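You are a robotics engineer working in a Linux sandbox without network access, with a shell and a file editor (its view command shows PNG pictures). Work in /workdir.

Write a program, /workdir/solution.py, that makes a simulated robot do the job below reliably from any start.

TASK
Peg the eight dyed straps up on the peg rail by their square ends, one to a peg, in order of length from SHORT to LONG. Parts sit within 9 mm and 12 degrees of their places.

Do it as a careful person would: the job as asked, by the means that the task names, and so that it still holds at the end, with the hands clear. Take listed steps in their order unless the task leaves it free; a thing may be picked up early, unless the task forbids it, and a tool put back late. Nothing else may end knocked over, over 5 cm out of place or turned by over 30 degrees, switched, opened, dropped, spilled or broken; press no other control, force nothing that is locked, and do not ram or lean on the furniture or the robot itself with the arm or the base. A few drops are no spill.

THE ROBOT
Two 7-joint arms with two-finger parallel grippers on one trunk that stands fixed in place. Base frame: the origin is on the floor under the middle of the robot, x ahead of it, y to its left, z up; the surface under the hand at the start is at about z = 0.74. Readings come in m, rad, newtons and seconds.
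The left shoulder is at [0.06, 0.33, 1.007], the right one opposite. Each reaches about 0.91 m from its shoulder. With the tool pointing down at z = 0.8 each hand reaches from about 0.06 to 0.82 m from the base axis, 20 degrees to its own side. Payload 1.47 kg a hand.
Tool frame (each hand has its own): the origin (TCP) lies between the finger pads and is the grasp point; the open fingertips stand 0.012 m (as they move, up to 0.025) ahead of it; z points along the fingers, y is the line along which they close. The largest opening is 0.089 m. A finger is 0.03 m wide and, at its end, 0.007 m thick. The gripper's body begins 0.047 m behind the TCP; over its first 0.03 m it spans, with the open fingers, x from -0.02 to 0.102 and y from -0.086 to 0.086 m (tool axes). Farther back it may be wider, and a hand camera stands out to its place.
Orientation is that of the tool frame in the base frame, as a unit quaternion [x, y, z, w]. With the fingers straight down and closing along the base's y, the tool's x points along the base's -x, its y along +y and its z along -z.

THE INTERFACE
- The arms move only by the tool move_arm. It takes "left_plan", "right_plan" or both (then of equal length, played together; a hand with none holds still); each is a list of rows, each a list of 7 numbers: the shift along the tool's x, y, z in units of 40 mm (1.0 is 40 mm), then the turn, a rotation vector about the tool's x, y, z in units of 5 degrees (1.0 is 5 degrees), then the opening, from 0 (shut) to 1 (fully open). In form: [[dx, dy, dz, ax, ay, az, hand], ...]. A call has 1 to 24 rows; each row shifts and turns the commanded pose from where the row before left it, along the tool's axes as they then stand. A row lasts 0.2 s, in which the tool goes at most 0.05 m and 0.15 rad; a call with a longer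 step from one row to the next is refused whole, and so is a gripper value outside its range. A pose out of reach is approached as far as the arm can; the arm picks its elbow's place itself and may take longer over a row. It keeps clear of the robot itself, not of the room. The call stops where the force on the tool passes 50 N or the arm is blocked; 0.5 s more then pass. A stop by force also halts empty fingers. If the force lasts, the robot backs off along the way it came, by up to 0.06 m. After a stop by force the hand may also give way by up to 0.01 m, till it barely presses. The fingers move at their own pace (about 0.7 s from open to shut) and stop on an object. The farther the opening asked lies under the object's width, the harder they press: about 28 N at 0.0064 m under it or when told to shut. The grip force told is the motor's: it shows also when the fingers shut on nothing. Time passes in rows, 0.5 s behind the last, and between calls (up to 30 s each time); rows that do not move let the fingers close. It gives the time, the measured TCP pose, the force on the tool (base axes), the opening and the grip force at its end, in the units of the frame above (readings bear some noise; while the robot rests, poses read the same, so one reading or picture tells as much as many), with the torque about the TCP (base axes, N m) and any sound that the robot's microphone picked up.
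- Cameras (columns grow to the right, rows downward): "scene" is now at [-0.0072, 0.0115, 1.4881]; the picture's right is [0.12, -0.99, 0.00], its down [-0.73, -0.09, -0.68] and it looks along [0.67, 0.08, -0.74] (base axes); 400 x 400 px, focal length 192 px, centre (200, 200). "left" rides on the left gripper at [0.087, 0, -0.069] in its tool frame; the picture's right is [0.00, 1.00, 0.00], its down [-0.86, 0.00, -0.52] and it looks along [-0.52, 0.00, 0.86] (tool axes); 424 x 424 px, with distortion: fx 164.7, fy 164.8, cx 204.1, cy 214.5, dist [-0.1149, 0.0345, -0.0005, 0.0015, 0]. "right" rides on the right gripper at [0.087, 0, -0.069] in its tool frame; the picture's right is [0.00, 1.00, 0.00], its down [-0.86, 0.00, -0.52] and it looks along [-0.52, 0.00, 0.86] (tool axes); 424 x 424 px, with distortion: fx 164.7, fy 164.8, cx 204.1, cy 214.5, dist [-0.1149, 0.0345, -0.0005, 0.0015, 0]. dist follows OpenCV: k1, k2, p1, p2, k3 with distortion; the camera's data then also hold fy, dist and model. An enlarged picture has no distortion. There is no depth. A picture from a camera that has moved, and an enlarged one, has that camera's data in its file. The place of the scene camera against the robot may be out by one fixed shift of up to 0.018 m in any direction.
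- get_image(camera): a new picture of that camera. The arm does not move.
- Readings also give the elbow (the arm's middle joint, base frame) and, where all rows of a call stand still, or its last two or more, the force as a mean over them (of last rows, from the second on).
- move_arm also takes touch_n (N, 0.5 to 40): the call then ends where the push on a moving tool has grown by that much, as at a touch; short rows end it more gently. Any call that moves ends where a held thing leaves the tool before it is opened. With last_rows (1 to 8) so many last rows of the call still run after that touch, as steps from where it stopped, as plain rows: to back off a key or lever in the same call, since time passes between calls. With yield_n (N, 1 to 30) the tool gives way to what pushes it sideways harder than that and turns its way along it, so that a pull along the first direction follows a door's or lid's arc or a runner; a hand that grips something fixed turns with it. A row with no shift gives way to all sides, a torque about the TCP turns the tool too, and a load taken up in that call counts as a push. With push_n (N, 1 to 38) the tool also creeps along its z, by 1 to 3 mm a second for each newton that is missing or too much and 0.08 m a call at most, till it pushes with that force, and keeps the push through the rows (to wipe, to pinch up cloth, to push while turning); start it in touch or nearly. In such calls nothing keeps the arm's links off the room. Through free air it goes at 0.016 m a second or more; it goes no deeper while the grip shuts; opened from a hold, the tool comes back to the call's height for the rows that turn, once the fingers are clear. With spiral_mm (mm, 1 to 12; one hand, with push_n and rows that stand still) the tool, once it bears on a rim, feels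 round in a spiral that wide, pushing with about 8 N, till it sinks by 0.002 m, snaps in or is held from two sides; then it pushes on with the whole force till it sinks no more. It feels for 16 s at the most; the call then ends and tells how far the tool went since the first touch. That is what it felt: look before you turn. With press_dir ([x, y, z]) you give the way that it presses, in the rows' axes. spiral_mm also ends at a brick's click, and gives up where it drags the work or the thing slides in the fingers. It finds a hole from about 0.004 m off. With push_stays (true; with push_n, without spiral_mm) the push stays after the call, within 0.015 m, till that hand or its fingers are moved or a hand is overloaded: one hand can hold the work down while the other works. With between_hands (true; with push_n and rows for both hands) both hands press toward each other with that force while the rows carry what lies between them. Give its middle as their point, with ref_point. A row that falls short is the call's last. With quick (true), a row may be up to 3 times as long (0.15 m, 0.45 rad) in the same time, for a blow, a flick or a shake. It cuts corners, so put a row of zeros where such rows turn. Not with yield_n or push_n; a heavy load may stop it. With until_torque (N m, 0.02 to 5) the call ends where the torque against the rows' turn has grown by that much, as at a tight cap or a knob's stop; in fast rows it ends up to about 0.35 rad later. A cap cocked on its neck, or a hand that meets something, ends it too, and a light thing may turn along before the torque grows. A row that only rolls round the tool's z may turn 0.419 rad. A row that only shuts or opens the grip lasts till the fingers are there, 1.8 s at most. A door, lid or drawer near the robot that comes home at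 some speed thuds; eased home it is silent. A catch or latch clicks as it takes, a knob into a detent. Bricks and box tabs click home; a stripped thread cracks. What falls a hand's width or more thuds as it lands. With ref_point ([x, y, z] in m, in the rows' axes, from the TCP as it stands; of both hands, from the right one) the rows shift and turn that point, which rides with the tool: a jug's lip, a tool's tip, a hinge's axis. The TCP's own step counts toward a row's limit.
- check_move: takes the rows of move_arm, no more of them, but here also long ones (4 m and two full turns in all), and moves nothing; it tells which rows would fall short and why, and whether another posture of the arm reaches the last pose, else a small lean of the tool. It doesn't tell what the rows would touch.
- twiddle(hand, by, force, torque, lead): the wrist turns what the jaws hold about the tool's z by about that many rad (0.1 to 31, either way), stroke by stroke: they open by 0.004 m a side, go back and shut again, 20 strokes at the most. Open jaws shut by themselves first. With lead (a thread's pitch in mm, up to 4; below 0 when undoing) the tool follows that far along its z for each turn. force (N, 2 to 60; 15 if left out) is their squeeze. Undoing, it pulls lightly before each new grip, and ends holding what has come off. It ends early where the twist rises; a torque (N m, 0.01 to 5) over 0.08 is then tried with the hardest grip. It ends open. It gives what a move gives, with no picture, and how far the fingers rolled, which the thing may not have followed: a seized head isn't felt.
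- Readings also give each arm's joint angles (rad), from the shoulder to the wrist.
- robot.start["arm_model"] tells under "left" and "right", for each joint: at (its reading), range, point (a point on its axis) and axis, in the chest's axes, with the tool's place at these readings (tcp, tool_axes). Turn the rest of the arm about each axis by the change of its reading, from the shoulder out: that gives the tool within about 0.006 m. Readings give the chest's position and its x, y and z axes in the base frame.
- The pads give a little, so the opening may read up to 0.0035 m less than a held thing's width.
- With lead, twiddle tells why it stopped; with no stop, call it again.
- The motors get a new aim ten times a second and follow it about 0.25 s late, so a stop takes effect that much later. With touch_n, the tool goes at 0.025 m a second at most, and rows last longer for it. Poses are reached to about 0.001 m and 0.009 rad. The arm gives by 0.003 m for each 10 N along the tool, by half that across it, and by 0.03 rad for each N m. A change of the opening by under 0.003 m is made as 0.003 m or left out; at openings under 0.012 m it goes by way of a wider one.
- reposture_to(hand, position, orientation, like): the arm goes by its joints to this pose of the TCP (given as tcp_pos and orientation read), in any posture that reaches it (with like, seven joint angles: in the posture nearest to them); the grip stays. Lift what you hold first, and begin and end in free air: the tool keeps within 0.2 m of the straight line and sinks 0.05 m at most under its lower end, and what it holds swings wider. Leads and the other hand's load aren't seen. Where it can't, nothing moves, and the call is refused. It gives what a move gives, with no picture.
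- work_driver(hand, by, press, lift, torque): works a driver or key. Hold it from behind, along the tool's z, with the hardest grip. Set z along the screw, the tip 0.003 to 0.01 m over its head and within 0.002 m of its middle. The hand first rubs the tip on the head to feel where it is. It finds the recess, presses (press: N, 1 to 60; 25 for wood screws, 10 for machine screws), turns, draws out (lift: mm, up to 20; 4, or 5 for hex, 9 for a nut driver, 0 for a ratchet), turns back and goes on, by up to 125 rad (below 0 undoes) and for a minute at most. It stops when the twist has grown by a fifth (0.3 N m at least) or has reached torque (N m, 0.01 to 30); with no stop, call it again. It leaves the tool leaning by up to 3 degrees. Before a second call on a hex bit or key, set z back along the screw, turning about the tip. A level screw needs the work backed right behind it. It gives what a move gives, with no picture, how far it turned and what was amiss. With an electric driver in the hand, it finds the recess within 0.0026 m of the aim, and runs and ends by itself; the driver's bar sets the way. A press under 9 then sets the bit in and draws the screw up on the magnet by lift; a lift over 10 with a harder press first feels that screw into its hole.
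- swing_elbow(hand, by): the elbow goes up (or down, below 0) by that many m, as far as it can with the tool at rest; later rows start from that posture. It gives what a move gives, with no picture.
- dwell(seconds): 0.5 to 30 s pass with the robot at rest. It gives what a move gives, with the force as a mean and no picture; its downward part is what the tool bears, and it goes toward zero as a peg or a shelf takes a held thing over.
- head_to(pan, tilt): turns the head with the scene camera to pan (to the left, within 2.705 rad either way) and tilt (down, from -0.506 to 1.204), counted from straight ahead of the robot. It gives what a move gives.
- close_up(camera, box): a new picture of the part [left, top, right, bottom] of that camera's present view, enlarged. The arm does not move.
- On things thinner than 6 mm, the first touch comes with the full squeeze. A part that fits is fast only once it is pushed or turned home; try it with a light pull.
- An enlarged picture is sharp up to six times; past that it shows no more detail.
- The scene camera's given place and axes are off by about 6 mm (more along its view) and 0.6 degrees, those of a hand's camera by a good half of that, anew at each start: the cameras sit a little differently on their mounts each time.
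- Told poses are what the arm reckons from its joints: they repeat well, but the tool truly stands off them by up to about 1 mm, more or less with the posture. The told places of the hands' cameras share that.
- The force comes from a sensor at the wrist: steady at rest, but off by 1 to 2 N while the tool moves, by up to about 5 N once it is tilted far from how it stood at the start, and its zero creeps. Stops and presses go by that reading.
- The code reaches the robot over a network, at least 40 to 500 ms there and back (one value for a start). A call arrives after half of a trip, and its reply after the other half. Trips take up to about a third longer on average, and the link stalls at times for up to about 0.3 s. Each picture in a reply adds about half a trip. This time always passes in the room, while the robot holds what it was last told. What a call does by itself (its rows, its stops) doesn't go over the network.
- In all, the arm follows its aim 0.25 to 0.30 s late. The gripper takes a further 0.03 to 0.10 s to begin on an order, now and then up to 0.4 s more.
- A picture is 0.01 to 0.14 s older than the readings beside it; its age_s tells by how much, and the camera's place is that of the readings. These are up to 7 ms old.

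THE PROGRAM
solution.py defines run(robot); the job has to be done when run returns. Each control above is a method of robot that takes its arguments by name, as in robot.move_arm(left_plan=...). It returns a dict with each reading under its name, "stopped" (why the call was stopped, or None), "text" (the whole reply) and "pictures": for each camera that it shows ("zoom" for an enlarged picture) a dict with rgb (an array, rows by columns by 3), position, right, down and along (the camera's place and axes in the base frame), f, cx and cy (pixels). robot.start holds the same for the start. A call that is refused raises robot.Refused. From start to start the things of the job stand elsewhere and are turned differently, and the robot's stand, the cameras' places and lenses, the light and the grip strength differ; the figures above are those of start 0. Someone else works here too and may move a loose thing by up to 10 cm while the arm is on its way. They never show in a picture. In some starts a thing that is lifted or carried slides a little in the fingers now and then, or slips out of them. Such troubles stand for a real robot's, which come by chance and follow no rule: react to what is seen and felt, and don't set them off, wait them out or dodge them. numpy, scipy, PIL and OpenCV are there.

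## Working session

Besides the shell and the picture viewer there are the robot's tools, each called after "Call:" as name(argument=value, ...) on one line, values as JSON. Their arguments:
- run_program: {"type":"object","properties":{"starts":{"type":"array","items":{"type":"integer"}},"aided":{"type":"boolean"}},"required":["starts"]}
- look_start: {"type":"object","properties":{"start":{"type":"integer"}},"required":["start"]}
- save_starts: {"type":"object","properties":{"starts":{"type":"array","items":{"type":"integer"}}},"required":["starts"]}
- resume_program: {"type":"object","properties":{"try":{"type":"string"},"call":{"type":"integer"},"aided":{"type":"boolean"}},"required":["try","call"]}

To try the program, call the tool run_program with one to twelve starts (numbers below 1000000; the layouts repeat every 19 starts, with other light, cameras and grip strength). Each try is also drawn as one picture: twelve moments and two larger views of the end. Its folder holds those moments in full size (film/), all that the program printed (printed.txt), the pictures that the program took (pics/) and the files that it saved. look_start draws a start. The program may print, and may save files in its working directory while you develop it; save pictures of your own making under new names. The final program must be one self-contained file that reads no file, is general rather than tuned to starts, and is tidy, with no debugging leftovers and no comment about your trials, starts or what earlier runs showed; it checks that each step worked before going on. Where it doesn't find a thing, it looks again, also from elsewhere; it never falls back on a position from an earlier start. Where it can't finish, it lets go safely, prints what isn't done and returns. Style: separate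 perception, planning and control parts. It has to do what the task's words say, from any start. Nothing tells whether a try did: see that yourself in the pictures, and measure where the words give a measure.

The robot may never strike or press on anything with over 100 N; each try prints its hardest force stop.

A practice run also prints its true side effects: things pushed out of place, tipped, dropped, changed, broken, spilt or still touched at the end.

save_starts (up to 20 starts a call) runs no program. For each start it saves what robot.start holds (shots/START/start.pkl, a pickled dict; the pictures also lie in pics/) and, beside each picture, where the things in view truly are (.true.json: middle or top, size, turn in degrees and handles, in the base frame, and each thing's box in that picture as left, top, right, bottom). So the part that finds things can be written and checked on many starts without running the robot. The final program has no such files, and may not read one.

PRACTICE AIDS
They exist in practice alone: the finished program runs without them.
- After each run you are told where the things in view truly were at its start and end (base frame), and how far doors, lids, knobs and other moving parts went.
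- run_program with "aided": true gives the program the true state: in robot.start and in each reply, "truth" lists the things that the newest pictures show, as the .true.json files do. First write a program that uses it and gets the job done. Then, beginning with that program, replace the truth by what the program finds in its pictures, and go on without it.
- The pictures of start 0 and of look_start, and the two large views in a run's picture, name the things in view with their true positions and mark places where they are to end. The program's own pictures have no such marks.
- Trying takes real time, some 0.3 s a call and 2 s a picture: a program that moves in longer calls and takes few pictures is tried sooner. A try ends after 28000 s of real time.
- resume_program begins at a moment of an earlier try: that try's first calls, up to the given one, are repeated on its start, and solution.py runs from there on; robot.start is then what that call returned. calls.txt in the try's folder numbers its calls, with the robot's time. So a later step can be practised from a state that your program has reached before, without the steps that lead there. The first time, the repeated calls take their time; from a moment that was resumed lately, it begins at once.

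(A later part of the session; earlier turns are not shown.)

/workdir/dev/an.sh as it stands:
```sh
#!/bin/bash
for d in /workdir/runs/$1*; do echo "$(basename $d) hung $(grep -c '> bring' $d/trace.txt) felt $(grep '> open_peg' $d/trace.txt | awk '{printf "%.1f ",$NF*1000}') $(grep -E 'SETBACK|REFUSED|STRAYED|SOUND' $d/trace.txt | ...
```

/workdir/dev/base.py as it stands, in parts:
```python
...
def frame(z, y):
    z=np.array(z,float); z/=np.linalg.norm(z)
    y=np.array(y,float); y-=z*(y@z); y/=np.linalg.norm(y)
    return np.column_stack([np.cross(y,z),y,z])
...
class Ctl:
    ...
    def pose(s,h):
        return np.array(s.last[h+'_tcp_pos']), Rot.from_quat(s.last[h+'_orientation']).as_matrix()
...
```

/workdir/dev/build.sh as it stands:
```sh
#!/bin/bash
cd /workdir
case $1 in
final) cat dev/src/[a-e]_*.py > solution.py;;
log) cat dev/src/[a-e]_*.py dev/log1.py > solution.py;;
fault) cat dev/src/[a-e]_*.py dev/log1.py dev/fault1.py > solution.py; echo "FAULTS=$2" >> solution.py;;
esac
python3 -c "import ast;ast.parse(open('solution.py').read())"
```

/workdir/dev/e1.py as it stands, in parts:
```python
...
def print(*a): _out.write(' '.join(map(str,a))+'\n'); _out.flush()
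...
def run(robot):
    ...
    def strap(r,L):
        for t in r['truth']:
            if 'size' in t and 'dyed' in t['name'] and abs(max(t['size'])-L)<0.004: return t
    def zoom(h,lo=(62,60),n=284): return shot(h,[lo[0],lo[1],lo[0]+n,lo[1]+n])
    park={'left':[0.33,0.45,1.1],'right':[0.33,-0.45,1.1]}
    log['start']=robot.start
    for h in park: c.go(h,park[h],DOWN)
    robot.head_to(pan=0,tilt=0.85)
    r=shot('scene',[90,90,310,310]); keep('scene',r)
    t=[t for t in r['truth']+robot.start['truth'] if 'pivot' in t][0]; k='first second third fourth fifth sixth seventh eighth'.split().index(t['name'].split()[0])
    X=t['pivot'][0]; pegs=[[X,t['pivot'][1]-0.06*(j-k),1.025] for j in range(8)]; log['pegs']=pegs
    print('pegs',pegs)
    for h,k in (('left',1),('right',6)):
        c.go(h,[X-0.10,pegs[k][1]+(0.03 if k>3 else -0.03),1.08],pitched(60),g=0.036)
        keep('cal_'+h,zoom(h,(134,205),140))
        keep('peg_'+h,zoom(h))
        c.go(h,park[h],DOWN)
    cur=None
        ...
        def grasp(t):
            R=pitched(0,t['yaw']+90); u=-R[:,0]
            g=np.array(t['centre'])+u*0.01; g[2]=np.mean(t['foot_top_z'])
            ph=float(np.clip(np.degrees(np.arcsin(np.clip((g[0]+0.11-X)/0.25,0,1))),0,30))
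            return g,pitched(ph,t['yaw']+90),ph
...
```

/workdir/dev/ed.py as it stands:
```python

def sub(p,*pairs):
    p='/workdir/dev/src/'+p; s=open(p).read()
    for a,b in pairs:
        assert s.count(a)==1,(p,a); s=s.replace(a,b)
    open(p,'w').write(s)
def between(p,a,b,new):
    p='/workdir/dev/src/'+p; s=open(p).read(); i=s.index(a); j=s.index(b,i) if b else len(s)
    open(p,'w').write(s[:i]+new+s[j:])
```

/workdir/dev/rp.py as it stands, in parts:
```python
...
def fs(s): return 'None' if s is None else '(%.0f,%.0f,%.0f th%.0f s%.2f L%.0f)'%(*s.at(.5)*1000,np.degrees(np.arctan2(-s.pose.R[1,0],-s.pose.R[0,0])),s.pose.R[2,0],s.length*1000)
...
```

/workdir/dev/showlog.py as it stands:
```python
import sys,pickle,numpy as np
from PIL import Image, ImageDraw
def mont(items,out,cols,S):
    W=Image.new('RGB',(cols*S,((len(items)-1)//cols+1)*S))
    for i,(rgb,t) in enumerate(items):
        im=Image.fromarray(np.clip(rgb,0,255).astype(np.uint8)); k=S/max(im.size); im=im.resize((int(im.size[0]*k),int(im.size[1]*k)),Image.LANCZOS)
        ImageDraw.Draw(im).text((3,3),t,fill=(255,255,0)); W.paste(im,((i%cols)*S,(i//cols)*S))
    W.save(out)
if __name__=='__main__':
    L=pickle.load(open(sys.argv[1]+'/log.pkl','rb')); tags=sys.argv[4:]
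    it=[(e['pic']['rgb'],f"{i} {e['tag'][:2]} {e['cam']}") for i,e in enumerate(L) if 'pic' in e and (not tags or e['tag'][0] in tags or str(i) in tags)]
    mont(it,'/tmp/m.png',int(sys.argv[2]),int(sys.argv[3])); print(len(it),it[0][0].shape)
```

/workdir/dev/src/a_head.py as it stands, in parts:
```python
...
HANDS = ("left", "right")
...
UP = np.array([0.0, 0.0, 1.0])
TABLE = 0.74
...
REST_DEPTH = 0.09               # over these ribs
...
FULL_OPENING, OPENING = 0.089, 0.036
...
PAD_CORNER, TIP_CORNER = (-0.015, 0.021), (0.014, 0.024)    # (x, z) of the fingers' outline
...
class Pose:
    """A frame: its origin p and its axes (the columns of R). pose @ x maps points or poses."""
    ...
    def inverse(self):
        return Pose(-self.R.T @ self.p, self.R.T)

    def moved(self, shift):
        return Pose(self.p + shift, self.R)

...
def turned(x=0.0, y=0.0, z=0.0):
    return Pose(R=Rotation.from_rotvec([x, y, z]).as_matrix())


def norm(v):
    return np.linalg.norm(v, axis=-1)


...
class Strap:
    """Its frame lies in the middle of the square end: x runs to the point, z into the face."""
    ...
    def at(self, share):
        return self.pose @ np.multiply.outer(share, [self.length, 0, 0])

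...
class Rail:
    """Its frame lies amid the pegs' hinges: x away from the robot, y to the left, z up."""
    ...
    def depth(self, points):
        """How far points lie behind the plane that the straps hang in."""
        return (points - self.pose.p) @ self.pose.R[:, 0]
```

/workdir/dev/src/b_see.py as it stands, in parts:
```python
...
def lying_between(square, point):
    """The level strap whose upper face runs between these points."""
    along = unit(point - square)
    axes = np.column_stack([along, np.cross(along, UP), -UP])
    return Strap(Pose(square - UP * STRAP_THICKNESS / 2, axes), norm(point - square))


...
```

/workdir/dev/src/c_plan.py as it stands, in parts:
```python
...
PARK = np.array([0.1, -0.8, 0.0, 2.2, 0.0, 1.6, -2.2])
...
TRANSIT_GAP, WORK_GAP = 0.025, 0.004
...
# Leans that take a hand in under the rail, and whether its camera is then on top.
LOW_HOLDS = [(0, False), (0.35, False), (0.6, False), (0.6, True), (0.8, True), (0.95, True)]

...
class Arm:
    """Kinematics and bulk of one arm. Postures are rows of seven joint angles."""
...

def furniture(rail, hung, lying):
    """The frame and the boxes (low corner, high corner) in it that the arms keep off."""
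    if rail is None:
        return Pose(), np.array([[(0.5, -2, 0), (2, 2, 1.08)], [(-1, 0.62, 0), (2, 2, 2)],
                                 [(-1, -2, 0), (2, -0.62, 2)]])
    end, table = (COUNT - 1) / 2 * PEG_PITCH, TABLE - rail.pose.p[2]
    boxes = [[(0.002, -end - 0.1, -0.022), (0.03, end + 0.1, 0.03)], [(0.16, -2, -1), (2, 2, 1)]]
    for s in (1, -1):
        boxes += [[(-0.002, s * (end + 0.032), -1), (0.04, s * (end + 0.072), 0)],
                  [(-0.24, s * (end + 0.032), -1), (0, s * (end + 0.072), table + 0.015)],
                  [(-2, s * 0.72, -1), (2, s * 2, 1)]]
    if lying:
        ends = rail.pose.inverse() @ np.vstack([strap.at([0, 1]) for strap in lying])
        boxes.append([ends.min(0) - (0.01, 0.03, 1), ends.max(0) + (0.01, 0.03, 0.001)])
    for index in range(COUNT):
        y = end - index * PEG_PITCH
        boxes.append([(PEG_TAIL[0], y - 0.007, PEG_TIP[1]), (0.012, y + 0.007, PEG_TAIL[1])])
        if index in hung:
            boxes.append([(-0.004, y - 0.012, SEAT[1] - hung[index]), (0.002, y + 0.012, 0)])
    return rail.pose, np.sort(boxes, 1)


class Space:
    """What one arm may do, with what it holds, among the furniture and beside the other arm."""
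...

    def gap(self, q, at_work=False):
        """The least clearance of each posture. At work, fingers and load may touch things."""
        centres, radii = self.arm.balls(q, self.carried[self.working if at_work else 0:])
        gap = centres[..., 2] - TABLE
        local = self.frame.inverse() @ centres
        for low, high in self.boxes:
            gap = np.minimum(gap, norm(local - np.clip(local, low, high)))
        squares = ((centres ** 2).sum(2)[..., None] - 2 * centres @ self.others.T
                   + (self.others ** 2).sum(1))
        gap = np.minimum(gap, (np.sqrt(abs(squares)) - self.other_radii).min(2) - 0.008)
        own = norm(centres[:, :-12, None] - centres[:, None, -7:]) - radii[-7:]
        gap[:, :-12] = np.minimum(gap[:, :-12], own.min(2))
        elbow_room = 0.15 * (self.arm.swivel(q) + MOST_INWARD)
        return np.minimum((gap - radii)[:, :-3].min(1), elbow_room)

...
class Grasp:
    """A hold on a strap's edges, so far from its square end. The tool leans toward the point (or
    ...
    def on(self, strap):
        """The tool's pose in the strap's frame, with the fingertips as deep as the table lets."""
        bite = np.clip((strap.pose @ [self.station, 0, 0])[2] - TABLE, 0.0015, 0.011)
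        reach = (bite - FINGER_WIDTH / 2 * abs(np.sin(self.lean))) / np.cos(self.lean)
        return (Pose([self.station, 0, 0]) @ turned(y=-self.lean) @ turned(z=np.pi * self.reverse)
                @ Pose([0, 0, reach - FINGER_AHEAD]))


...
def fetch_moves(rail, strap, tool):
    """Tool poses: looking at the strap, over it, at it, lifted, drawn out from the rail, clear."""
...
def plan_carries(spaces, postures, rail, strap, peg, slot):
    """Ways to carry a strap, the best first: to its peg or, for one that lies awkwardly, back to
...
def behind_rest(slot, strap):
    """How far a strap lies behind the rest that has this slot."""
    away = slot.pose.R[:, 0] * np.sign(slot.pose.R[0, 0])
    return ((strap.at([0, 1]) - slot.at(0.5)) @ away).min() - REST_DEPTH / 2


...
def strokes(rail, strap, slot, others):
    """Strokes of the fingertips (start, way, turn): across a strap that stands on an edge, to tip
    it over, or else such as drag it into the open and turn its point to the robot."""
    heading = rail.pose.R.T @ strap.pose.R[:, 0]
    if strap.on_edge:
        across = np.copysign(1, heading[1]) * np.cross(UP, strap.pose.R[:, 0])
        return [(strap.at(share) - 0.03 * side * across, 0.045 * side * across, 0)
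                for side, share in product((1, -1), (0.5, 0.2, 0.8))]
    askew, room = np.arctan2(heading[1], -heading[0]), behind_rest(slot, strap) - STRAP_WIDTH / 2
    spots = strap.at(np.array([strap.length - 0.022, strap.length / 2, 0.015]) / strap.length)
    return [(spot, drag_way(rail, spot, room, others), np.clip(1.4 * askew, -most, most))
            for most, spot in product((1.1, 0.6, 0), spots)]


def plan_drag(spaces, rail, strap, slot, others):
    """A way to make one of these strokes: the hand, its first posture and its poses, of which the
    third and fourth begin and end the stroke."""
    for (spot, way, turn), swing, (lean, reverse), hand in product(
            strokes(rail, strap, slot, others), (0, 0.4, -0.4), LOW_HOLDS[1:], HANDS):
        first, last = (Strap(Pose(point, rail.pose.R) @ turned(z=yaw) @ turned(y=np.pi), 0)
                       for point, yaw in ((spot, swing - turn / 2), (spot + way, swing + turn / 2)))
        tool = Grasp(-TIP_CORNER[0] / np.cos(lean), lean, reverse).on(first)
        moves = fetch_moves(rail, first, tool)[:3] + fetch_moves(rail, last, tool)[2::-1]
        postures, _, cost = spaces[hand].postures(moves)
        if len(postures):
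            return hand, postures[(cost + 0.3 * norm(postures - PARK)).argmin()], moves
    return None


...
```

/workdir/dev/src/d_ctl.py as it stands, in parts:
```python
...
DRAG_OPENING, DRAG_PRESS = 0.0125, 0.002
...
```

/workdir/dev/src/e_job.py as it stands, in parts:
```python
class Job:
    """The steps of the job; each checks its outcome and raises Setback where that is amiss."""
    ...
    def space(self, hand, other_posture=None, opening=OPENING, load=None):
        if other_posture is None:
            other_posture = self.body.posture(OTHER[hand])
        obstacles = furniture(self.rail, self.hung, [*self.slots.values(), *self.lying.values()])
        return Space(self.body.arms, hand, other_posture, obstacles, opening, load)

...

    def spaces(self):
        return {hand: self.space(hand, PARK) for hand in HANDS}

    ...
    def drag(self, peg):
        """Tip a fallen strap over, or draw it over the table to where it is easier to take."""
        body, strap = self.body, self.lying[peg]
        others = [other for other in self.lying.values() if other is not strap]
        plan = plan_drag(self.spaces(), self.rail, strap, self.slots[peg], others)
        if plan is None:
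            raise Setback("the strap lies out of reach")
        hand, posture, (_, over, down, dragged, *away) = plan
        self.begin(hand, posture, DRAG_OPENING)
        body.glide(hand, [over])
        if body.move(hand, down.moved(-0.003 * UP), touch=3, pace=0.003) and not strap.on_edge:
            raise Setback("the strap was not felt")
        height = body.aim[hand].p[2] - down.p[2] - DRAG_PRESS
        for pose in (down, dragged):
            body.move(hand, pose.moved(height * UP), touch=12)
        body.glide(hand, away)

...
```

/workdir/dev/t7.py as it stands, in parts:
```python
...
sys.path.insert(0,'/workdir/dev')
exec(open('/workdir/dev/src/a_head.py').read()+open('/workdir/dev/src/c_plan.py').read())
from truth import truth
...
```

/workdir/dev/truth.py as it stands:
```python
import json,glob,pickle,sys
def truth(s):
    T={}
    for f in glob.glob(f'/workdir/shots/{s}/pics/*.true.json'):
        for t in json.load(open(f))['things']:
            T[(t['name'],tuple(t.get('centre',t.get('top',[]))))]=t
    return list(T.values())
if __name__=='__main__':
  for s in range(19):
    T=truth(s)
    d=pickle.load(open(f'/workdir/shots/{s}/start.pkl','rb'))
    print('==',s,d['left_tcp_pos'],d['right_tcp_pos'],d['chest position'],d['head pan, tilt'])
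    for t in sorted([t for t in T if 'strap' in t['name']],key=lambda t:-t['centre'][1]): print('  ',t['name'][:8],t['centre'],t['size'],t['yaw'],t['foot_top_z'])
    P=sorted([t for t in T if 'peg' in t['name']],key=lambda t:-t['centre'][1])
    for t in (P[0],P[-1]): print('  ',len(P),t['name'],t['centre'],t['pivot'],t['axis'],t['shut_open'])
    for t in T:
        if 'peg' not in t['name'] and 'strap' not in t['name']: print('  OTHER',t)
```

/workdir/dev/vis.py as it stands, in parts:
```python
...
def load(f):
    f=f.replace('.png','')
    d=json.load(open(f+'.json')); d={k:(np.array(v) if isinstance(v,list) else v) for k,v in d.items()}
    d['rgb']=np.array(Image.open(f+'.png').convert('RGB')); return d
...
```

```bash
cd /workdir/dev && cat > mc.py <<'E'
from rp import *
from truth import truth
import time
ORD='first second third fourth fifth sixth seventh eighth'.split()
RAILS={}
def layout(n):
    T=truth(n); st=pickle.load(open(f'/workdir/shots/{n}/start.pkl','rb'))
    P=[t for t in T if 'peg' in t['name']]
    k=ORD.index(P[0]['name'].split()[0]); c=P[0]['centre']
    rail=Rail(Pose([c[0]+0.005,c[1]-(3.5-k)*0.06,1.026]))
    ss=[]
    for t in T:
        if 'strap' in t['name']:
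            L=max(t['size']); a=np.radians(t['yaw']+90); d=-np.array([np.cos(a),np.sin(a),0]); m=np.array(t['centre'])+UP*0.0015
            ss.append(lying_between(m-d*L/2,m+d*L/2))
    ss.sort(key=lambda s:s.length); assert len(ss)==8
    return {h:Arm(st,h) for h in HANDS},rail,dict(enumerate(ss))
def world(n,peg,strap,late):
    arms,rail,slots=layout(n)
    hung={p:s.length for p,s in slots.items() if p<peg or late and p>peg}
    lying={p:s for p,s in slots.items() if p not in hung}; lying[peg]=strap
    j=Job.__new__(Job); j.rail,j.hung,j.lying,j.slots=rail,hung,lying,slots
    j.body=type('B',(),dict(arms=arms))
    return j
def flat(mid,deg,L):
    d=np.array([np.cos(np.radians(deg)),np.sin(np.radians(deg)),0]); m=np.r_[mid[:2],0.743]
    return lying_between(m-d*L/2,m+d*L/2)
E
cat > q5.py <<'E'
from mc import *
s=flat([0.718,-0.091],-110,0.185); j=world(1,5,s,False); rail=j.rail
print(rail.pose.p,[fs(x) for x in j.slots.values()][:2],s.at([0,1]).round(3))
sp=j.spaces(); others=[o for o in j.lying.values() if o is not s]
print(plan_drag(sp,rail,s,j.slots[5],others))
S_=sp['right']; print(len(S_.boxes))
for (spot,way,turn) in strokes(rail,s,j.slots[5],others)[::3]:
  for swing in (0,0.4,-0.4):
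    row=[]
    for lean,rev in LOW_HOLDS[1:]+[(1.1,True),(0.8,False)]:
        first,last=(Strap(Pose(p,rail.pose.R)@turned(z=y)@turned(y=np.pi),0) for p,y in((spot,swing-turn/2),(spot+way,swing+turn/2)))
        tool=Grasp(-TIP_CORNER[0]/np.cos(lean),lean,rev).on(first)
        moves=fetch_moves(rail,first,tool)[:3]+fetch_moves(rail,last,tool)[2::-1]
        B=S_.carried[S_.working:]; worst=(9,)
        for mi,m in enumerate(moves):
            c=S_.frame.inverse()@(m@B[:,:3])
            for bi,(lo,hi) in enumerate(S_.boxes):
                g=norm(c-np.clip(c,lo,hi))-B[:,3]; worst=min(worst,(g.min(),mi,bi,g.argmin()))
        row.append('%3.0f m%d b%d k%d'%(worst[0]*1000,*worst[1:]))
    print('%.1f %.1f'%(turn,swing),' | '.join(row))
E
OMP_NUM_THREADS=1 python3 q5.py
```

```text
[ 0.68  -0.1    1.026] ['(530,-182,759 th11 s0.00 L110)', '(491,23,759 th11 s0.00 L125)'] [[ 0.75  -0.004  0.742]
 [ 0.686 -0.178  0.742]]
('right', array([-1.1149173 ,  0.93129143,  1.18596494,  2.51157734, -0.22042803,
       -0.22853614, -1.04137942]), [<rp.Pose object at 0x7f1c1507e090>, <rp.Pose object at 0x7f1c1507cfb0>, <rp.Pose object at 0x7f1c1507e030>, <rp.Pose object at 0x7f1c1507f1d0>, <rp.Pose object at 0x7f1c1507d730>, <rp.Pose object at 0x7f1c1507ec90>])
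22
-1.1 0.0 -19 m1 b18 k4 |  -6 m1 b18 k12 |   1 m4 b18 k5 |  -6 m3 b18 k17 |   4 m2 b8 k0 | -12 m2 b8 k12 | -18 m2 b8 k16
-1.1 0.4 -24 m1 b19 k20 |   2 m1 b18 k12 |  -2 m3 b18 k17 |  -4 m1 b18 k17 |   4 m2 b8 k0 | -12 m2 b8 k12 | -18 m2 b8 k16
-1.1 -0.4 -31 m4 b18 k4 | -15 m4 b18 k4 | -15 m4 b18 k5 |  -7 m3 b18 k17 |  -4 m1 b18 k17 | -12 m2 b8 k12 | -18 m2 b8 k16
-0.6 0.0 -24 m1 b18 k4 | -11 m1 b18 k12 |  -2 m1 b18 k5 |  -6 m1 b18 k17 |  -1 m1 b18 k17 | -12 m2 b8 k12 | -18 m2 b8 k16
-0.6 0.4 -18 m1 b19 k20 |  -3 m1 b18 k12 |  -8 m3 b18 k17 |  -5 m1 b18 k17 |   4 m2 b8 k0 | -12 m2 b8 k12 | -18 m2 b8 k16
-0.6 -0.4 -32 m1 b18 k4 | -17 m1 b18 k12 | -11 m1 b18 k5 |  -7 m3 b18 k17 | -10 m1 b18 k17 | -12 m2 b8 k12 | -18 m2 b8 k16
0.0 0.0 -31 m1 b18 k4 | -17 m1 b18 k12 |  -8 m1 b18 k5 |  -6 m1 b18 k17 |  -8 m1 b18 k17 | -12 m2 b8 k12 | -18 m2 b8 k16
0.0 0.4 -22 m1 b18 k4 |  -9 m1 b18 k12 | -14 m3 b18 k17 |  -6 m1 b18 k17 |   1 m1 b18 k17 | -12 m2 b8 k12 | -18 m2 b8 k16
0.0 -0.4 -36 m1 b18 k6 | -21 m1 b18 k4 | -21 m1 b18 k5 |  -5 m1 b18 k5 | -17 m1 b18 k17 | -12 m2 b8 k12 | -18 m2 b8 k16
```

```bash
cd /workdir/dev && cat > mc2.py <<'E'
from mc import *
import rp
_post=Space.postures
def post(s,poses):
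    B=s.carried[s.working:]; c=np.array([m@B[:,:3] for m in poses]); l=s.frame.inverse()@c
    g=min((c[...,2]-TABLE-B[:,3]).min(),min((norm(l-np.clip(l,lo,hi))-B[:,3]).min() for lo,hi in s.boxes))
    return _post(s,poses) if g>WORK_GAP-0.0005 else (np.zeros((0,7)),np.zeros((0,7)),np.zeros(0))
Space.postures=post
def cases(N):
    r=np.random.default_rng(1); out=[]
    while len(out)<N:
        n,peg=len(out)%19,int(r.integers(8)); arms,rail,slots=layout(n); L=slots[peg].length
        pt=rail.peg(peg)+[r.uniform(-0.07,0.03),r.normal(0,0.02),0]; a=r.uniform(-180,180)
        if r.random()<0.4: a=r.choice([0,180])+r.normal(0,15)
        s=flat(pt[:2]-np.array([np.cos(np.radians(a)),np.sin(np.radians(a))])*L/2,a,L)
        if behind_rest(slots[peg],s)<0.01 and r.random()<0.97 or abs((rail.pose.inverse()@s.at([0,1]))[:,1]).max()>0.235: continue
        out.append((n,peg,s))
    return [c for c in out if behind_rest(layout(c[0])[2][c[1]],c[2])>=0.01]
def solve(n,peg,s):
    log=''
    for late in (False,True):
        for it in range(5):
            j=world(n,peg,s,late); sp=j.spaces()
            c=next(plan_carries(sp,{h:PARK for h in HANDS},j.rail,s,peg,j.slots[peg]),None)
            if c: return True,log+('P' if c.to_peg else 'S%.2f'%c.grasp.lean)
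            p=plan_drag(sp,j.rail,s,j.slots[peg],[o for o in j.lying.values() if o is not s])
            if p is None: log+='x'; break
            m=p[2]; D=m[3]@m[2].inverse(); ang=np.arctan2(D.R[1,0],D.R[0,0])
            tips=m[2]@[(0.014,0,0.024),(-0.014,0,0.024)]; spot=tips[tips[:,2].argmin()]; way=D@spot-spot
            s=replace(s,pose=Pose(spot+way)@turned(z=ang/1.4)@Pose(-spot)@s.pose); log+='d'
            if norm(way)<0.012 and abs(ang)<0.1: log+='.'; break
        log+='|'
    return False,log+' end '+fs(s)
if __name__=='__main__':
    k=int(sys.argv[1]); only=eval(sys.argv[2]) if len(sys.argv)>2 else None
    for i,(n,peg,s) in enumerate(cases(152)):
        if i%2!=k or only and i not in only: continue
        t=time.time(); ok,log=solve(n,peg,s); _,rail,slots=layout(n)
        print(i,'OK' if ok else 'FAIL','lay',n,'peg',peg,fs(s),'depth %.0f %.0f room %.0f'%(*rail.depth(s.at([1,0]))*1000,behind_rest(slots[peg],s)*1000),log,'%.0fs'%(time.time()-t),flush=True)
E
sed -i 's/^def layout(n):/@lru_cache\ndef layout(n):/' mc.py
export OMP_NUM_THREADS=1; (timeout 570 python3 mc2.py 0 > /tmp/mc_a0.txt 2>&1 & timeout 570 python3 mc2.py 1 > /tmp/mc_a1.txt 2>&1; wait); cat /tmp/mc_a?.txt | wc -l; grep -hv OK /tmp/mc_a?.txt | sort -n | cut -c1-150
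```

```text
150
7 FAIL lay 7 peg 5 (774,-25,742 th26 s0.00 L185) depth 11 177 room 108 x|x| end (774,-25,742 th26 s0.00 L185) 0s
34 FAIL lay 15 peg 2 (852,204,742 th17 s0.00 L140) depth 5 139 room 146 x|x| end (852,204,742 th17 s0.00 L140) 0s
44 FAIL lay 6 peg 7 (655,-41,742 th82 s0.00 L215) depth 10 40 room 171 x|x| end (655,-41,742 th82 s0.00 L215) 0s
45 FAIL lay 7 peg 7 (746,-95,742 th53 s0.00 L215) depth 1 131 room 117 x|x| end (746,-95,742 th53 s0.00 L215) 0s
54 FAIL lay 16 peg 7 (756,-197,742 th11 s0.00 L215) depth 20 231 room 121 x|x| end (756,-197,742 th11 s0.00 L215) 0s
58 FAIL lay 1 peg 4 (785,-66,742 th19 s0.00 L170) depth 25 186 room 143 x|x| end (785,-66,742 th19 s0.00 L170) 0s
60 FAIL lay 3 peg 0 (740,218,742 th-4 s0.00 L110) depth 6 115 room 22 x|x| end (740,218,742 th-4 s0.00 L110) 0s
67 FAIL lay 10 peg 7 (700,-173,742 th4 s0.00 L215) depth 13 227 room 107 x|x| end (700,-173,742 th4 s0.00 L215) 0s
88 FAIL lay 13 peg 6 (816,-18,742 th26 s0.00 L200) depth -3 176 room 63 x|x| end (816,-18,742 th26 s0.00 L200) 0s
97 FAIL lay 3 peg 7 (798,-147,742 th19 s0.00 L215) depth 17 220 room 19 x|x| end (798,-147,742 th19 s0.00 L215) 0s
117 FAIL lay 4 peg 2 (644,91,742 th19 s0.00 L140) depth -2 130 room 25 x|x| end (644,91,742 th19 s0.00 L140) 1s
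129 FAIL lay 16 peg 6 (758,-166,742 th-2 s0.00 L200) depth 28 228 room 130 x|x| end (758,-166,742 th-2 s0.00 L200) 1s
139 FAIL lay 8 peg 0 (779,262,742 th-21 s0.00 L110) depth -3 100 room 96 x|x| end (779,262,742 th-21 s0.00 L110) 0s
146 FAIL lay 15 peg 2 (874,187,742 th3 s0.00 L140) depth 24 164 room 165 x|x| end (874,187,742 th3 s0.00 L140) 1s
```

```bash
cd /workdir/dev && sed -i 's/r.choice(\[0,180\])+r.normal(0,15)/r.choice([90,-90,180])+r.normal(0,15)/; s/cases(152)/cases(228)/; s/r.uniform(-0.07,0.03)/r.uniform(-0.05,0.025)/' mc2.py
cat > runmc.sh <<'E'
export OMP_NUM_THREADS=1; cd /workdir/dev
timeout 280 python3 mc2.py 0 $2 > /tmp/mc_${1}0.txt 2>&1 & timeout 280 python3 mc2.py 1 $2 > /tmp/mc_${1}1.txt 2>&1; wait
echo "$1: $(cat /tmp/mc_$1?.txt | wc -l) cases, fail $(grep -hv OK /tmp/mc_$1?.txt | wc -l)"
E
time bash runmc.sh a
python3 - <<'E'
from ed import *
sub('c_plan.py',
('def furniture(rail, hung, lying):','def furniture(rail, hung, slots, lying):'),
('''    if lying:
        ends = rail.pose.inverse() @ np.vstack([strap.at([0, 1]) for strap in lying])
''','''    rest = [slot.at(0.5 + np.array([-0.5, 0.5]) * REST_DEPTH / slot.length) for slot in slots]
    for ends in rest + [strap.at([0, 1]) for strap in lying]:
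        ends = rail.pose.inverse() @ ends
'''))
sub('e_job.py',('[*self.slots.values(), *self.lying.values()])','self.slots.values(), self.lying.values())'))
E
bash runmc.sh b
```

```text
a: 225 cases, fail 15
b: 225 cases, fail 15
real	2m49.313s
user	5m33.457s
sys	0m0.140s
```

```bash
cd /workdir/dev && F="[$(grep -hv OK /tmp/mc_b?.txt | cut -d' ' -f1 | tr '\n' ',')]"; echo $F > /tmp/F; grep -hv OK /tmp/mc_b?.txt | sort -n | cut -c1-95
python3 - <<'E'
from ed import *
sub('c_plan.py',('(0.8, True), (0.95, True)]','(0.8, True), (0.95, True),\n             (1.08, True)]'))
E
bash runmc.sh c $F
python3 - <<'E'
from ed import *
sub('c_plan.py',('''    spots = strap.at(np.array([strap.length - 0.022, strap.length / 2, 0.015]) / strap.length)
''','''    stations = np.array([strap.length - 0.022, strap.length / 2, 0.015, strap.length - 0.012])
'''),('product((1.1, 0.6, 0), spots)]','product((1.1, 0.6, 0), strap.at(stations / strap.length))]'))
E
bash runmc.sh d $F;  cat /tmp/mc_d?.txt | sort -n | cut -c1-125
```

```text
3 FAIL lay 3 peg 3 (699,148,742 th82 s0.00 L155) depth 8 29 room 19 x|x| end (699,148,742 th82 
6 FAIL lay 6 peg 7 (739,-161,742 th11 s0.00 L215) depth 4 215 room 183 x|x| end (739,-161,742 t
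28 FAIL lay 9 peg 0 (756,267,742 th12 s0.00 L110) depth 22 130 room 154 x|x| end (756,267,742 t
41 FAIL lay 3 peg 0 (738,225,742 th0 s0.00 L110) depth 3 113 room 19 x|x| end (738,225,742 th0 
46 FAIL lay 8 peg 2 (803,204,742 th17 s0.00 L140) depth 6 140 room 98 x|x| end (803,204,742 th1
61 FAIL lay 4 peg 2 (614,115,742 th67 s0.00 L140) depth 6 62 room 33 x|x| end (614,115,742 th67
71 FAIL lay 14 peg 4 (882,34,742 th19 s0.00 L170) depth 21 182 room 136 x|x| end (882,34,742 th
107 FAIL lay 13 peg 7 (846,-161,742 th6 s0.00 L215) depth 9 223 room 78 x|x| end (846,-161,742 
112 FAIL lay 18 peg 6 (670,-118,742 th26 s0.00 L200) depth 0 179 room 178 x|x| end (670,-118,74
116 FAIL lay 3 peg 2 (747,142,742 th15 s0.00 L140) depth -1 134 room 10 x|x| end (747,142,742 t
150 FAIL lay 18 peg 7 (603,-136,742 th80 s0.00 L215) depth 3 42 room 189 x|x| end (603,-136,742
169 FAIL lay 0 peg 3 (791,156,742 th30 s0.00 L155) depth -7 128 room 82 x|x| end (791,156,742 t
185 FAIL lay 17 peg 7 (716,-99,742 th78 s0.00 L215) depth 13 58 room 13 x|x| end (716,-99,742 t
199 FAIL lay 12 peg 7 (805,-129,742 th19 s0.00 L215) depth 23 227 room 144 x|x| end (805,-129,7
200 FAIL lay 13 peg 0 (805,262,742 th-3 s0.00 L110) depth 20 130 room 73 x|x| end (805,262,742 
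c: 15 cases, fail 15
d: 15 cases, fail 12
3 FAIL lay 3 peg 3 (699,148,742 th82 s0.00 L155) depth 8 29 room 19 x|x| end (699,148,742 th82 s0.00 L155) 1s
6 FAIL lay 6 peg 7 (739,-161,742 th11 s0.00 L215) depth 4 215 room 183 x|x| end (739,-161,742 th11 s0.00 L215) 1s
28 OK lay 9 peg 0 (756,267,742 th12 s0.00 L110) depth 22 130 room 154 dS0.35 4s
41 FAIL lay 3 peg 0 (738,225,742 th0 s0.00 L110) depth 3 113 room 19 x|x| end (738,225,742 th0 s0.00 L110) 1s
46 FAIL lay 8 peg 2 (803,204,742 th17 s0.00 L140) depth 6 140 room 98 x|x| end (803,204,742 th17 s0.00 L140) 1s
61 OK lay 4 peg 2 (614,115,742 th67 s0.00 L140) depth 6 62 room 33 ddd.|S0.60 3s
71 FAIL lay 14 peg 4 (882,34,742 th19 s0.00 L170) depth 21 182 room 136 x|x| end (882,34,742 th19 s0.00 L170) 1s
107 FAIL lay 13 peg 7 (846,-161,742 th6 s0.00 L215) depth 9 223 room 78 x|x| end (846,-161,742 th6 s0.00 L215) 1s
112 FAIL lay 18 peg 6 (670,-118,742 th26 s0.00 L200) depth 0 179 room 178 x|x| end (670,-118,742 th26 s0.00 L200) 1s
116 FAIL lay 3 peg 2 (747,142,742 th15 s0.00 L140) depth -1 134 room 10 x|x| end (747,142,742 th15 s0.00 L140) 1s
150 OK lay 18 peg 7 (603,-136,742 th80 s0.00 L215) depth 3 42 room 189 dS0.00 2s
169 FAIL lay 0 peg 3 (791,156,742 th30 s0.00 L155) depth -7 128 room 82 x|x| end (791,156,742 th30 s0.00 L155) 1s
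185 FAIL lay 17 peg 7 (716,-99,742 th78 s0.00 L215) depth 13 58 room 13 x|x| end (716,-99,742 th78 s0.00 L215) 1s
199 FAIL lay 12 peg 7 (805,-129,742 th19 s0.00 L215) depth 23 227 room 144 x|x| end (805,-129,742 th19 s0.00 L215) 1s
200 FAIL lay 13 peg 0 (805,262,742 th-3 s0.00 L110) depth 20 130 room 73 x|x| end (805,262,742 th-3 s0.00 L110) 1s
```

```bash
cd /workdir/dev && cat > q6.py <<'E'
from mc2 import *
F=eval(open('/tmp/F').read()); C=cases(228)
def best(j,s,over,opening,swings,holds,back):
    S_=j.space('left',PARK,opening); B=S_.carried[S_.working:]; out=(-9,)
    lo,hi=S_.boxes[:,0],S_.boxes[:,1]
    spot=s.pose@[s.length-back,0,0]
    for sw,(lean,rev) in product(swings,holds):
        f=Strap(Pose(spot,j.rail.pose.R)@turned(z=sw)@turned(y=np.pi),0)
        at=f.pose@Grasp(-TIP_CORNER[0]/np.cos(lean),lean,rev).on(f)
        c=np.array([at.moved(d)@B[:,:3] for d in ([0,0,0],[0,0,over],[-0.015,0,0],[-0.03,0,over+0.01])]); l=(S_.frame.inverse()@c)[...,None,:]
        g=norm(l-np.clip(l,lo,hi))-B[:,3,None]
        out=max(out,(min(g.min(),(c[...,2]-TABLE-B[:,3]).min()),sw,lean,rev))
    return '%3.0f(%4.1f %.2f%s)'%(out[0]*1000,out[1],out[2],'FT'[out[3]])
H=LOW_HOLDS[1:]; HH=[(l,r) for l in np.arange(0.3,1.15,0.05) for r in (0,1)]; SW=(0,.4,-.4); SS=np.arange(-1.2,1.21,0.2)
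print('base | over8 | open | swings | holds | all')
for i in sorted(F):
    n,peg,s=C[i]; j=world(n,peg,s,False)
    print('%3d'%i,*[best(j,s,*a,0.012) for a in((.025,.036,SW,H),(.008,.036,SW,H),(.025,.0125,SW,H),(.025,.036,SS,H),(.025,.036,SW,HH),(.008,.0125,SS,HH))])
E
OMP_NUM_THREADS=1 python3 q6.py
```

```text
base | over8 | open | swings | holds | all
  3  -7( 0.4 0.95T)  -7( 0.4 0.95T)  -7( 0.4 0.95T)  -3( 1.2 0.95T)  -1( 0.4 1.00T)  -0( 1.2 1.00T)
  6  -4(-0.4 1.08T)   5(-0.4 1.08T)  -1(-0.4 1.08T)   5(-0.2 1.08T)  -1( 0.0 1.05T)   5(-0.4 1.10T)
 28   0( 0.4 0.95T)   0( 0.4 0.95T)   6( 0.4 0.80T)  16( 1.2 0.95T)   0( 0.4 0.95T)  19( 1.0 0.85T)
 41   4( 0.4 0.95T)   4( 0.4 0.95T)   4( 0.4 0.95T)   5( 1.0 0.60F)   4( 0.4 0.95T)   6( 1.2 0.85T)
 46 -10( 0.4 1.08T)  -8( 0.4 0.60F) -10( 0.4 1.08T)   3( 1.2 0.95T)  -6( 0.4 1.05T)   3( 1.2 0.95T)
 61   4( 0.4 0.95T)   5(-0.4 0.60T)   4( 0.4 0.95T)   7( 1.0 0.80T)   6( 0.4 0.90T)   8( 1.2 0.80T)
 71  -6( 0.4 0.95T)  -6( 0.4 0.95T)  -6( 0.4 0.95T)  10( 1.2 0.95T)  -4( 0.4 1.00T)  11( 1.2 1.00T)
107  -8( 0.0 0.95T)  -5(-0.4 0.95T)  -8( 0.0 0.95T)  -2(-0.2 0.95T)  -6( 0.0 1.00T)  -1(-0.2 1.00T)
112  10( 0.4 1.08T)  10( 0.4 1.08T)  10( 0.4 1.08T)  10( 0.8 1.08T)   8( 0.4 1.05T)  14( 0.8 1.05T)
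116  -1( 0.4 0.95T)  -1( 0.4 0.95T)  -1( 0.4 0.95T)   4( 1.2 0.95T)  -0( 0.4 1.00T)   6( 1.2 0.90T)
150  10( 0.0 1.08T)  10( 0.0 1.08T)  10( 0.0 1.08T)  10(-0.0 1.08T)  11( 0.0 1.05T)  12( 0.2 1.05T)
169   0( 0.4 0.95T)   0( 0.4 0.95T)   0( 0.4 0.95T)   4( 1.2 0.95T)   0( 0.4 0.95T)   4( 1.2 0.95T)
185  -4( 0.0 0.95T)   4( 0.0 0.95T)  -1( 0.0 0.95T)  -4(-0.0 0.95T)  -1( 0.0 1.00T)   5(-0.0 0.90T)
199 -13(-0.4 1.08T)  -9(-0.4 1.08T)  -7( 0.0 1.08T) -10(-0.2 1.08T) -12(-0.4 1.05T)  -1(-0.2 1.05T)
200  -4( 0.4 0.95T)  -4( 0.4 0.95T)   4( 0.4 0.95T)   9( 1.0 0.80T)  -2( 0.4 1.00T)   9( 1.0 0.80T)
```

```bash
cd /workdir/dev && python3 - <<'E'
from ed import *
sub('c_plan.py',
('''    def gap(self, q, at_work=False):''','''    def room(self, points):
        """How far points are from the table and the furniture."""
        local, room = self.frame.inverse() @ points, points[..., 2] - TABLE
        for low, high in self.boxes:
            room = np.minimum(room, norm(local - np.clip(local, low, high)))
        return room

    def admits(self, poses):
        """Whether the hand alone, at work, has room in these poses."""
        balls = self.carried[self.working:]
        centres = np.array([pose @ balls[:, :3] for pose in poses])
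        return (self.room(centres) - balls[:, 3]).min() > WORK_GAP

    def gap(self, q, at_work=False):'''),
('''        gap = centres[..., 2] - TABLE
        local = self.frame.inverse() @ centres
        for low, high in self.boxes:
            gap = np.minimum(gap, norm(local - np.clip(local, low, high)))
''',''),
('''        gap = np.minimum(gap, (np.sqrt(abs(squares)) - self.other_radii).min(2) - 0.008)
''','''        apart = (np.sqrt(abs(squares)) - self.other_radii).min(2)
        gap = np.minimum(self.room(centres), apart - 0.008)
'''),
('''others), (0, 0.4, -0.4), LOW_HOLDS[1:], HANDS):''','''others), LOW_SWINGS, LOW_HOLDS[1:], HANDS):'''),
('''        postures, _, cost = spaces[hand].postures(moves)
        if len(postures):
            return hand, postures[(cost + 0.3 * norm(postures - PARK)).argmin()], moves
''','''        if not spaces[hand].admits(moves):
            continue
        postures, _, cost = spaces[hand].postures(moves)
        if len(postures):
            return hand, postures[(cost + 0.3 * norm(postures - PARK)).argmin()], moves
'''),
('''(1.08, True)]
''','''(1.05, True)]
LOW_SWINGS = (0, 0.4, -0.4, 0.2, -0.2, 0.8, -0.8, 1.15, -1.15)
'''))
sub('e_job.py',
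('''    def spaces(self):
        return {hand: self.space(hand, PARK) for hand in HANDS}''','''    def spaces(self, opening=OPENING):
        return {hand: self.space(hand, PARK, opening) for hand in HANDS}'''),
('plan_drag(self.spaces(),','plan_drag(self.spaces(DRAG_OPENING),'))
E
sed -i 's/p=plan_drag(sp,/p=plan_drag(j.spaces(DRAG_OPENING),/' mc2.py; bash runmc.sh e $(cat /tmp/F);  cat /tmp/mc_e?.txt | sort -n | cut -c1-125; ./build.sh log
```

```text
e: 15 cases, fail 7
3 FAIL lay 3 peg 3 (699,148,742 th82 s0.00 L155) depth 8 29 room 19 x|x| end (699,148,742 th82 s0.00 L155) 1s
6 FAIL lay 6 peg 7 (739,-161,742 th11 s0.00 L215) depth 4 215 room 183 x|x| end (739,-161,742 th11 s0.00 L215) 1s
28 OK lay 9 peg 0 (756,267,742 th12 s0.00 L110) depth 22 130 room 154 dS0.35 4s
41 OK lay 3 peg 0 (738,225,742 th0 s0.00 L110) depth 3 113 room 19 dS0.80 1s
46 FAIL lay 8 peg 2 (803,204,742 th17 s0.00 L140) depth 6 140 room 98 x|x| end (803,204,742 th17 s0.00 L140) 2s
61 OK lay 4 peg 2 (614,115,742 th67 s0.00 L140) depth 6 62 room 33 ddd.|S0.60 2s
71 OK lay 14 peg 4 (882,34,742 th19 s0.00 L170) depth 21 182 room 136 dS0.95 1s
107 FAIL lay 13 peg 7 (846,-161,742 th6 s0.00 L215) depth 9 223 room 78 x|x| end (846,-161,742 th6 s0.00 L215) 1s
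112 FAIL lay 18 peg 6 (670,-118,742 th26 s0.00 L200) depth 0 179 room 178 x|x| end (670,-118,742 th26 s0.00 L200) 2s
116 OK lay 3 peg 2 (747,142,742 th15 s0.00 L140) depth -1 134 room 10 dd.|S0.95 1s
150 OK lay 18 peg 7 (603,-136,742 th80 s0.00 L215) depth 3 42 room 189 dS0.00 2s
169 OK lay 0 peg 3 (791,156,742 th30 s0.00 L155) depth -7 128 room 82 dS0.95 1s
185 FAIL lay 17 peg 7 (716,-99,742 th78 s0.00 L215) depth 13 58 room 13 x|x| end (716,-99,742 th78 s0.00 L215) 2s
199 FAIL lay 12 peg 7 (805,-129,742 th19 s0.00 L215) depth 23 227 room 144 x|x| end (805,-129,742 th19 s0.00 L215) 1s
200 OK lay 13 peg 0 (805,262,742 th-3 s0.00 L110) depth 20 130 room 73 dS0.80 1s
```

Call:
run_program(starts=[339645])

```text
start 339645: the program ran to its end; ended at 1326 s after 960 calls; force stops 0; side effects: none; picture: runs/046_start339645/film.png
truly, at the start (base frame, m): black dyed short strap middle [0.53, -0.182, 0.759], turned -79.0 degrees; brown dyed short strap middle [0.491, 0.023, 0.759], turned -79.0 degrees; black dyed short strap middle [0.55, -0.284, 0.759], turned -79.0 degrees; beige dyed short strap middle [0.511, -0.08, 0.759], turned -79.0 degrees; brown dyed short strap middle [0.481, 0.074, 0.759], turned -79.0 degrees; black dyed short strap middle [0.54, -0.233, 0.759], turned -79.0 degrees; red dyed short strap middle [0.501, -0.029, 0.759], turned -79.0 degrees; black dyed short strap middle [0.52, -0.131, 0.759], turned -79.0 degrees; first rail peg jaw middle [0.675, 0.11, 1.022], turned to -0.0 degrees (shut 0.0, open 27.0); second rail peg jaw middle [0.675, 0.05, 1.022], turned to -0.0 degrees (shut 0.0, open 27.0); third rail peg jaw middle [0.675, -0.01, 1.022], turned to -0.0 degrees (shut 0.0, open 27.0); fourth rail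 peg jaw middle [0.675, -0.07, 1.022], turned to -0.0 degrees (shut 0.0, open 27.0); sixth rail peg jaw middle [0.675, -0.19, 1.022], turned to -0.0 degrees (shut 0.0, open 27.0); seventh rail peg jaw middle [0.675, -0.25, 1.022], turned to -0.0 degrees (shut 0.0, open 27.0); fifth rail peg jaw middle [0.675, -0.13, 1.022], turned to -0.0 degrees (shut 0.0, open 27.0); eighth rail peg jaw middle [0.675, -0.31, 1.022], turned to -0.0 degrees (shut 0.0, open 27.0)
truly, at the end (base frame, m): black dyed short strap middle [0.679, 0.11, 0.957], turned -90.0 degrees; brown dyed short strap middle [0.679, 0.05, 0.949], turned -90.0 degrees; black dyed short strap middle [0.679, -0.011, 0.941], turned -90.0 degrees; beige dyed short strap middle [0.679, -0.07, 0.933], turned -90.0 degrees; brown dyed short strap middle [0.679, -0.13, 0.925], turned -90.0 degrees; black dyed short strap middle [0.679, -0.19, 0.917], turned -90.0 degrees; red dyed short strap middle [0.679, -0.25, 0.911], turned -90.0 degrees; black dyed short strap middle [0.679, -0.309, 0.903], turned 90.0 degrees; eighth rail peg jaw middle [0.674, -0.31, 1.022], turned to 5.3 degrees (shut 0.0, open 27.0); seventh rail peg jaw middle [0.675, -0.25, 1.022], turned to 5.0 degrees (shut 0.0, open 27.0); sixth rail peg jaw middle [0.675, -0.19, 1.022], turned to 4.9 degrees (shut 0.0, open 27.0); fifth rail peg jaw middle [0.675, -0.13, 1.022], turned to 5.0 degrees (shut 0.0, open 27.0); first rail peg jaw middle [0.675, 0.11, 1.022], turned to 5.5 degrees (shut 0.0, open 27.0); fourth rail peg jaw middle [0.675, -0.07, 1.022], turned to 4.8 degrees (shut 0.0, open 27.0)
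truly, parts that move: first rail peg jaw turns from 0 (shut) to 27 (open) degrees: -0 at the start, -0 to 21.7 on the way, 5.5 at the end; second rail peg jaw turns from 0 (shut) to 27 (open) degrees: -0 at the start, -0 to 17.7 on the way, 4.8 at the end; third rail peg jaw turns from 0 (shut) to 27 (open) degrees: -0 at the start, -0 to 18.2 on the way, 4.8 at the end; fourth rail peg jaw turns from 0 (shut) to 27 (open) degrees: -0 at the start, -0 to 17.3 on the way, 4.8 at the end; sixth rail peg jaw turns from 0 (shut) to 27 (open) degrees: -0 at the start, -0 to 19.5 on the way, 4.9 at the end; seventh rail peg jaw turns from 0 (shut) to 27 (open) degrees: -0 at the start, -0 to 19.7 on the way, 5 at the end; fifth rail peg jaw turns from 0 (shut) to 27 (open) degrees: -0 at the start, -0 to 19.8 on the way, 5 at the end; eighth rail peg jaw turns from 0 (shut) to 27 (open) degrees: -0 at the start, -0 to 19.3 on the way, 5.3 at the end
Peg 8: the strap does not sit well in the peg; looking again.
Peg 8: no room to carry the strap; looking again.
Peg 8: the strap does not sit well in the peg; looking again.
Peg 8: the strap does not sit well in the peg; looking again.
Peg 8: the strap slipped from the fingers; looking again.
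Peg 8: no room to carry the strap; looking again.
Peg 8: the strap does not sit well in the peg; looking again.
Peg 8: the strap does not sit well in the peg; looking again.
Peg 8: the strap does not sit well in the peg; looking again.
Peg 8: the right arm was stopped: stopped (right hand): the held thing left the tool; the commanded pose is now the measured one; looking again.
All straps hang in their pegs, from SHORT to LONG.
```

```bash
cd /workdir && dev/build.sh final; dev/an.sh 046; grep -E "mount_corr|cpu" runs/046*/trace.txt; awk '/===== approach _ 7/{f=1} f' runs/046*/trace.txt | grep -E "^> (approach|find_held|open_peg)|SETBACK|pic" | cut -c1-190 | head -40
```

```text
046_start339645 hung 10 felt -0.7 0.1 0.6 0.2 0.3 -0.2 0.6 -0.1 0.0 0.1 0.1 0.1 -0.1 -0.2 -0.1  SETBACK bring the strap does not sit well in the peg;SETBACK bring no room to carry the strap;SETBACK bring the strap does not sit well in the peg;SETBACK bring the strap does not sit well in the peg;SETBACK put_down the strap slipped from the fingers;SETBACK bring the strap slipped from the fingers;SETBACK bring no room to carry the strap;SETBACK bring the strap does not sit well in the peg;SETBACK bring the strap does not sit well in the peg;SETBACK bring the strap does not sit well in the peg;SETBACK bring the right arm was stopped: stopped (right hand): the held thing left the tool; the commanded pos;
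> mount_correction [0.5848, 0.0238, 1.09] 0.0359 -> [-0.0028, -0.0025, 0.0031]
> mount_correction [0.5818, -0.216, 1.0899] 0.0359 -> [0.0002, 0.0009, 0.0125]
cpu 100.511472038
pic 43 see_lying right
> approach 7 -> right 0.100 8 rev=False peg=True
pic 44 see_held right
> find_held [0.6061, -0.3098, 0.922] S([629.6, -309.9, 1022.7] d[-0.084, 0.0, -0.996] L216.0) -> S([629.6, -309.9, 1022.7] d[-0.084, 0.0, -0.996] L216.0)
pic 45 see_held right
> find_held [0.6214, -0.3094, 0.8855] S([644.8, -309.3, 986.3] d[-0.082, -0.001, -0.997] L216.0) -> S([644.8, -309.3, 986.3] d[-0.082, -0.001, -0.997] L216.0)
> open_peg left [0.6401, -0.3017, 1.0693] -> -0.0001
pic 46 see_held right
> find_held [0.6634, -0.3099, 0.9101] S([679.3, -309.7, 1012.3] d[-0.009, -0.003, -1.0] L216.0) -> S([679.2, -309.7, 1001.0] d[-0.009, -0.003, -1.0] L216.0)
pic 47 see_held right
> find_held [0.6052, -0.3095, 0.9215] S([627.8, -309.3, 1010.9] d[-0.084, -0.002, -0.996] L216.0) -> S([627.8, -309.3, 1010.9] d[-0.084, -0.002, -0.996] L216.0)
SETBACK bring the strap does not sit well in the peg
pic 48 survey scene
pic 49 overlook scene
pic 50 overlook scene
pic 51 see_lying right
> approach 7 -> right 0.100 8 rev=False peg=True
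pic 52 see_held right
> find_held [0.5025, -0.1278, 0.8593] S([621.0, -105.5, 844.6] d[-0.983, -0.185, 0.0] L215.7) -> S([621.0, -105.5, 844.6] d[-0.983, -0.185, 0.0] L215.7)
SETBACK bring no room to carry the strap
pic 53 survey scene
pic 54 overlook scene
pic 55 overlook scene
pic 56 see_lying right
pic 57 see_lying right
> approach 7 -> right 0.100 15 rev=False peg=True
pic 58 see_held right
> find_held [0.5973, -0.3105, 0.9229] S([629.1, -311.0, 1023.4] d[-0.156, 0.004, -0.988] L215.4) -> S([629.1, -311.0, 1023.4] d[-0.156, 0.004, -0.988] L215.4)
pic 59 see_held right
> find_held [0.6133, -0.3097, 0.8854] S([645.1, -310.2, 985.9] d[-0.156, 0.004, -0.988] L215.4) -> S([644.3, -310.1, 980.7] d[-0.156, 0.004, -0.988] L215.4)
> open_peg left [0.64, -0.3017, 1.0693] -> 0.0000
pic 60 see_held right
> find_held [0.6626, -0.3093, 0.9139] S([678.4, -309.6, 1012.9] d[0.0, 0.003, -1.0] L215.4) -> S([678.4, -309.5, 997.9] d[0.0, 0.003, -1.0] L215.4)
pic 61 see_held right
> find_held [0.5984, -0.3099, 0.9275] S([626.9, -310.3, 1008.1] d[-0.153, 0.004, -0.988] L215.4) -> S([626.9, -310.3, 1008.1] d[-0.153, 0.004, -0.988] L215.4)
SETBACK bring the strap does not sit well in the peg
pic 62 survey scene
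pic 63 overlook scene
pic 64 overlook scene
pic 65 see_lying right
```

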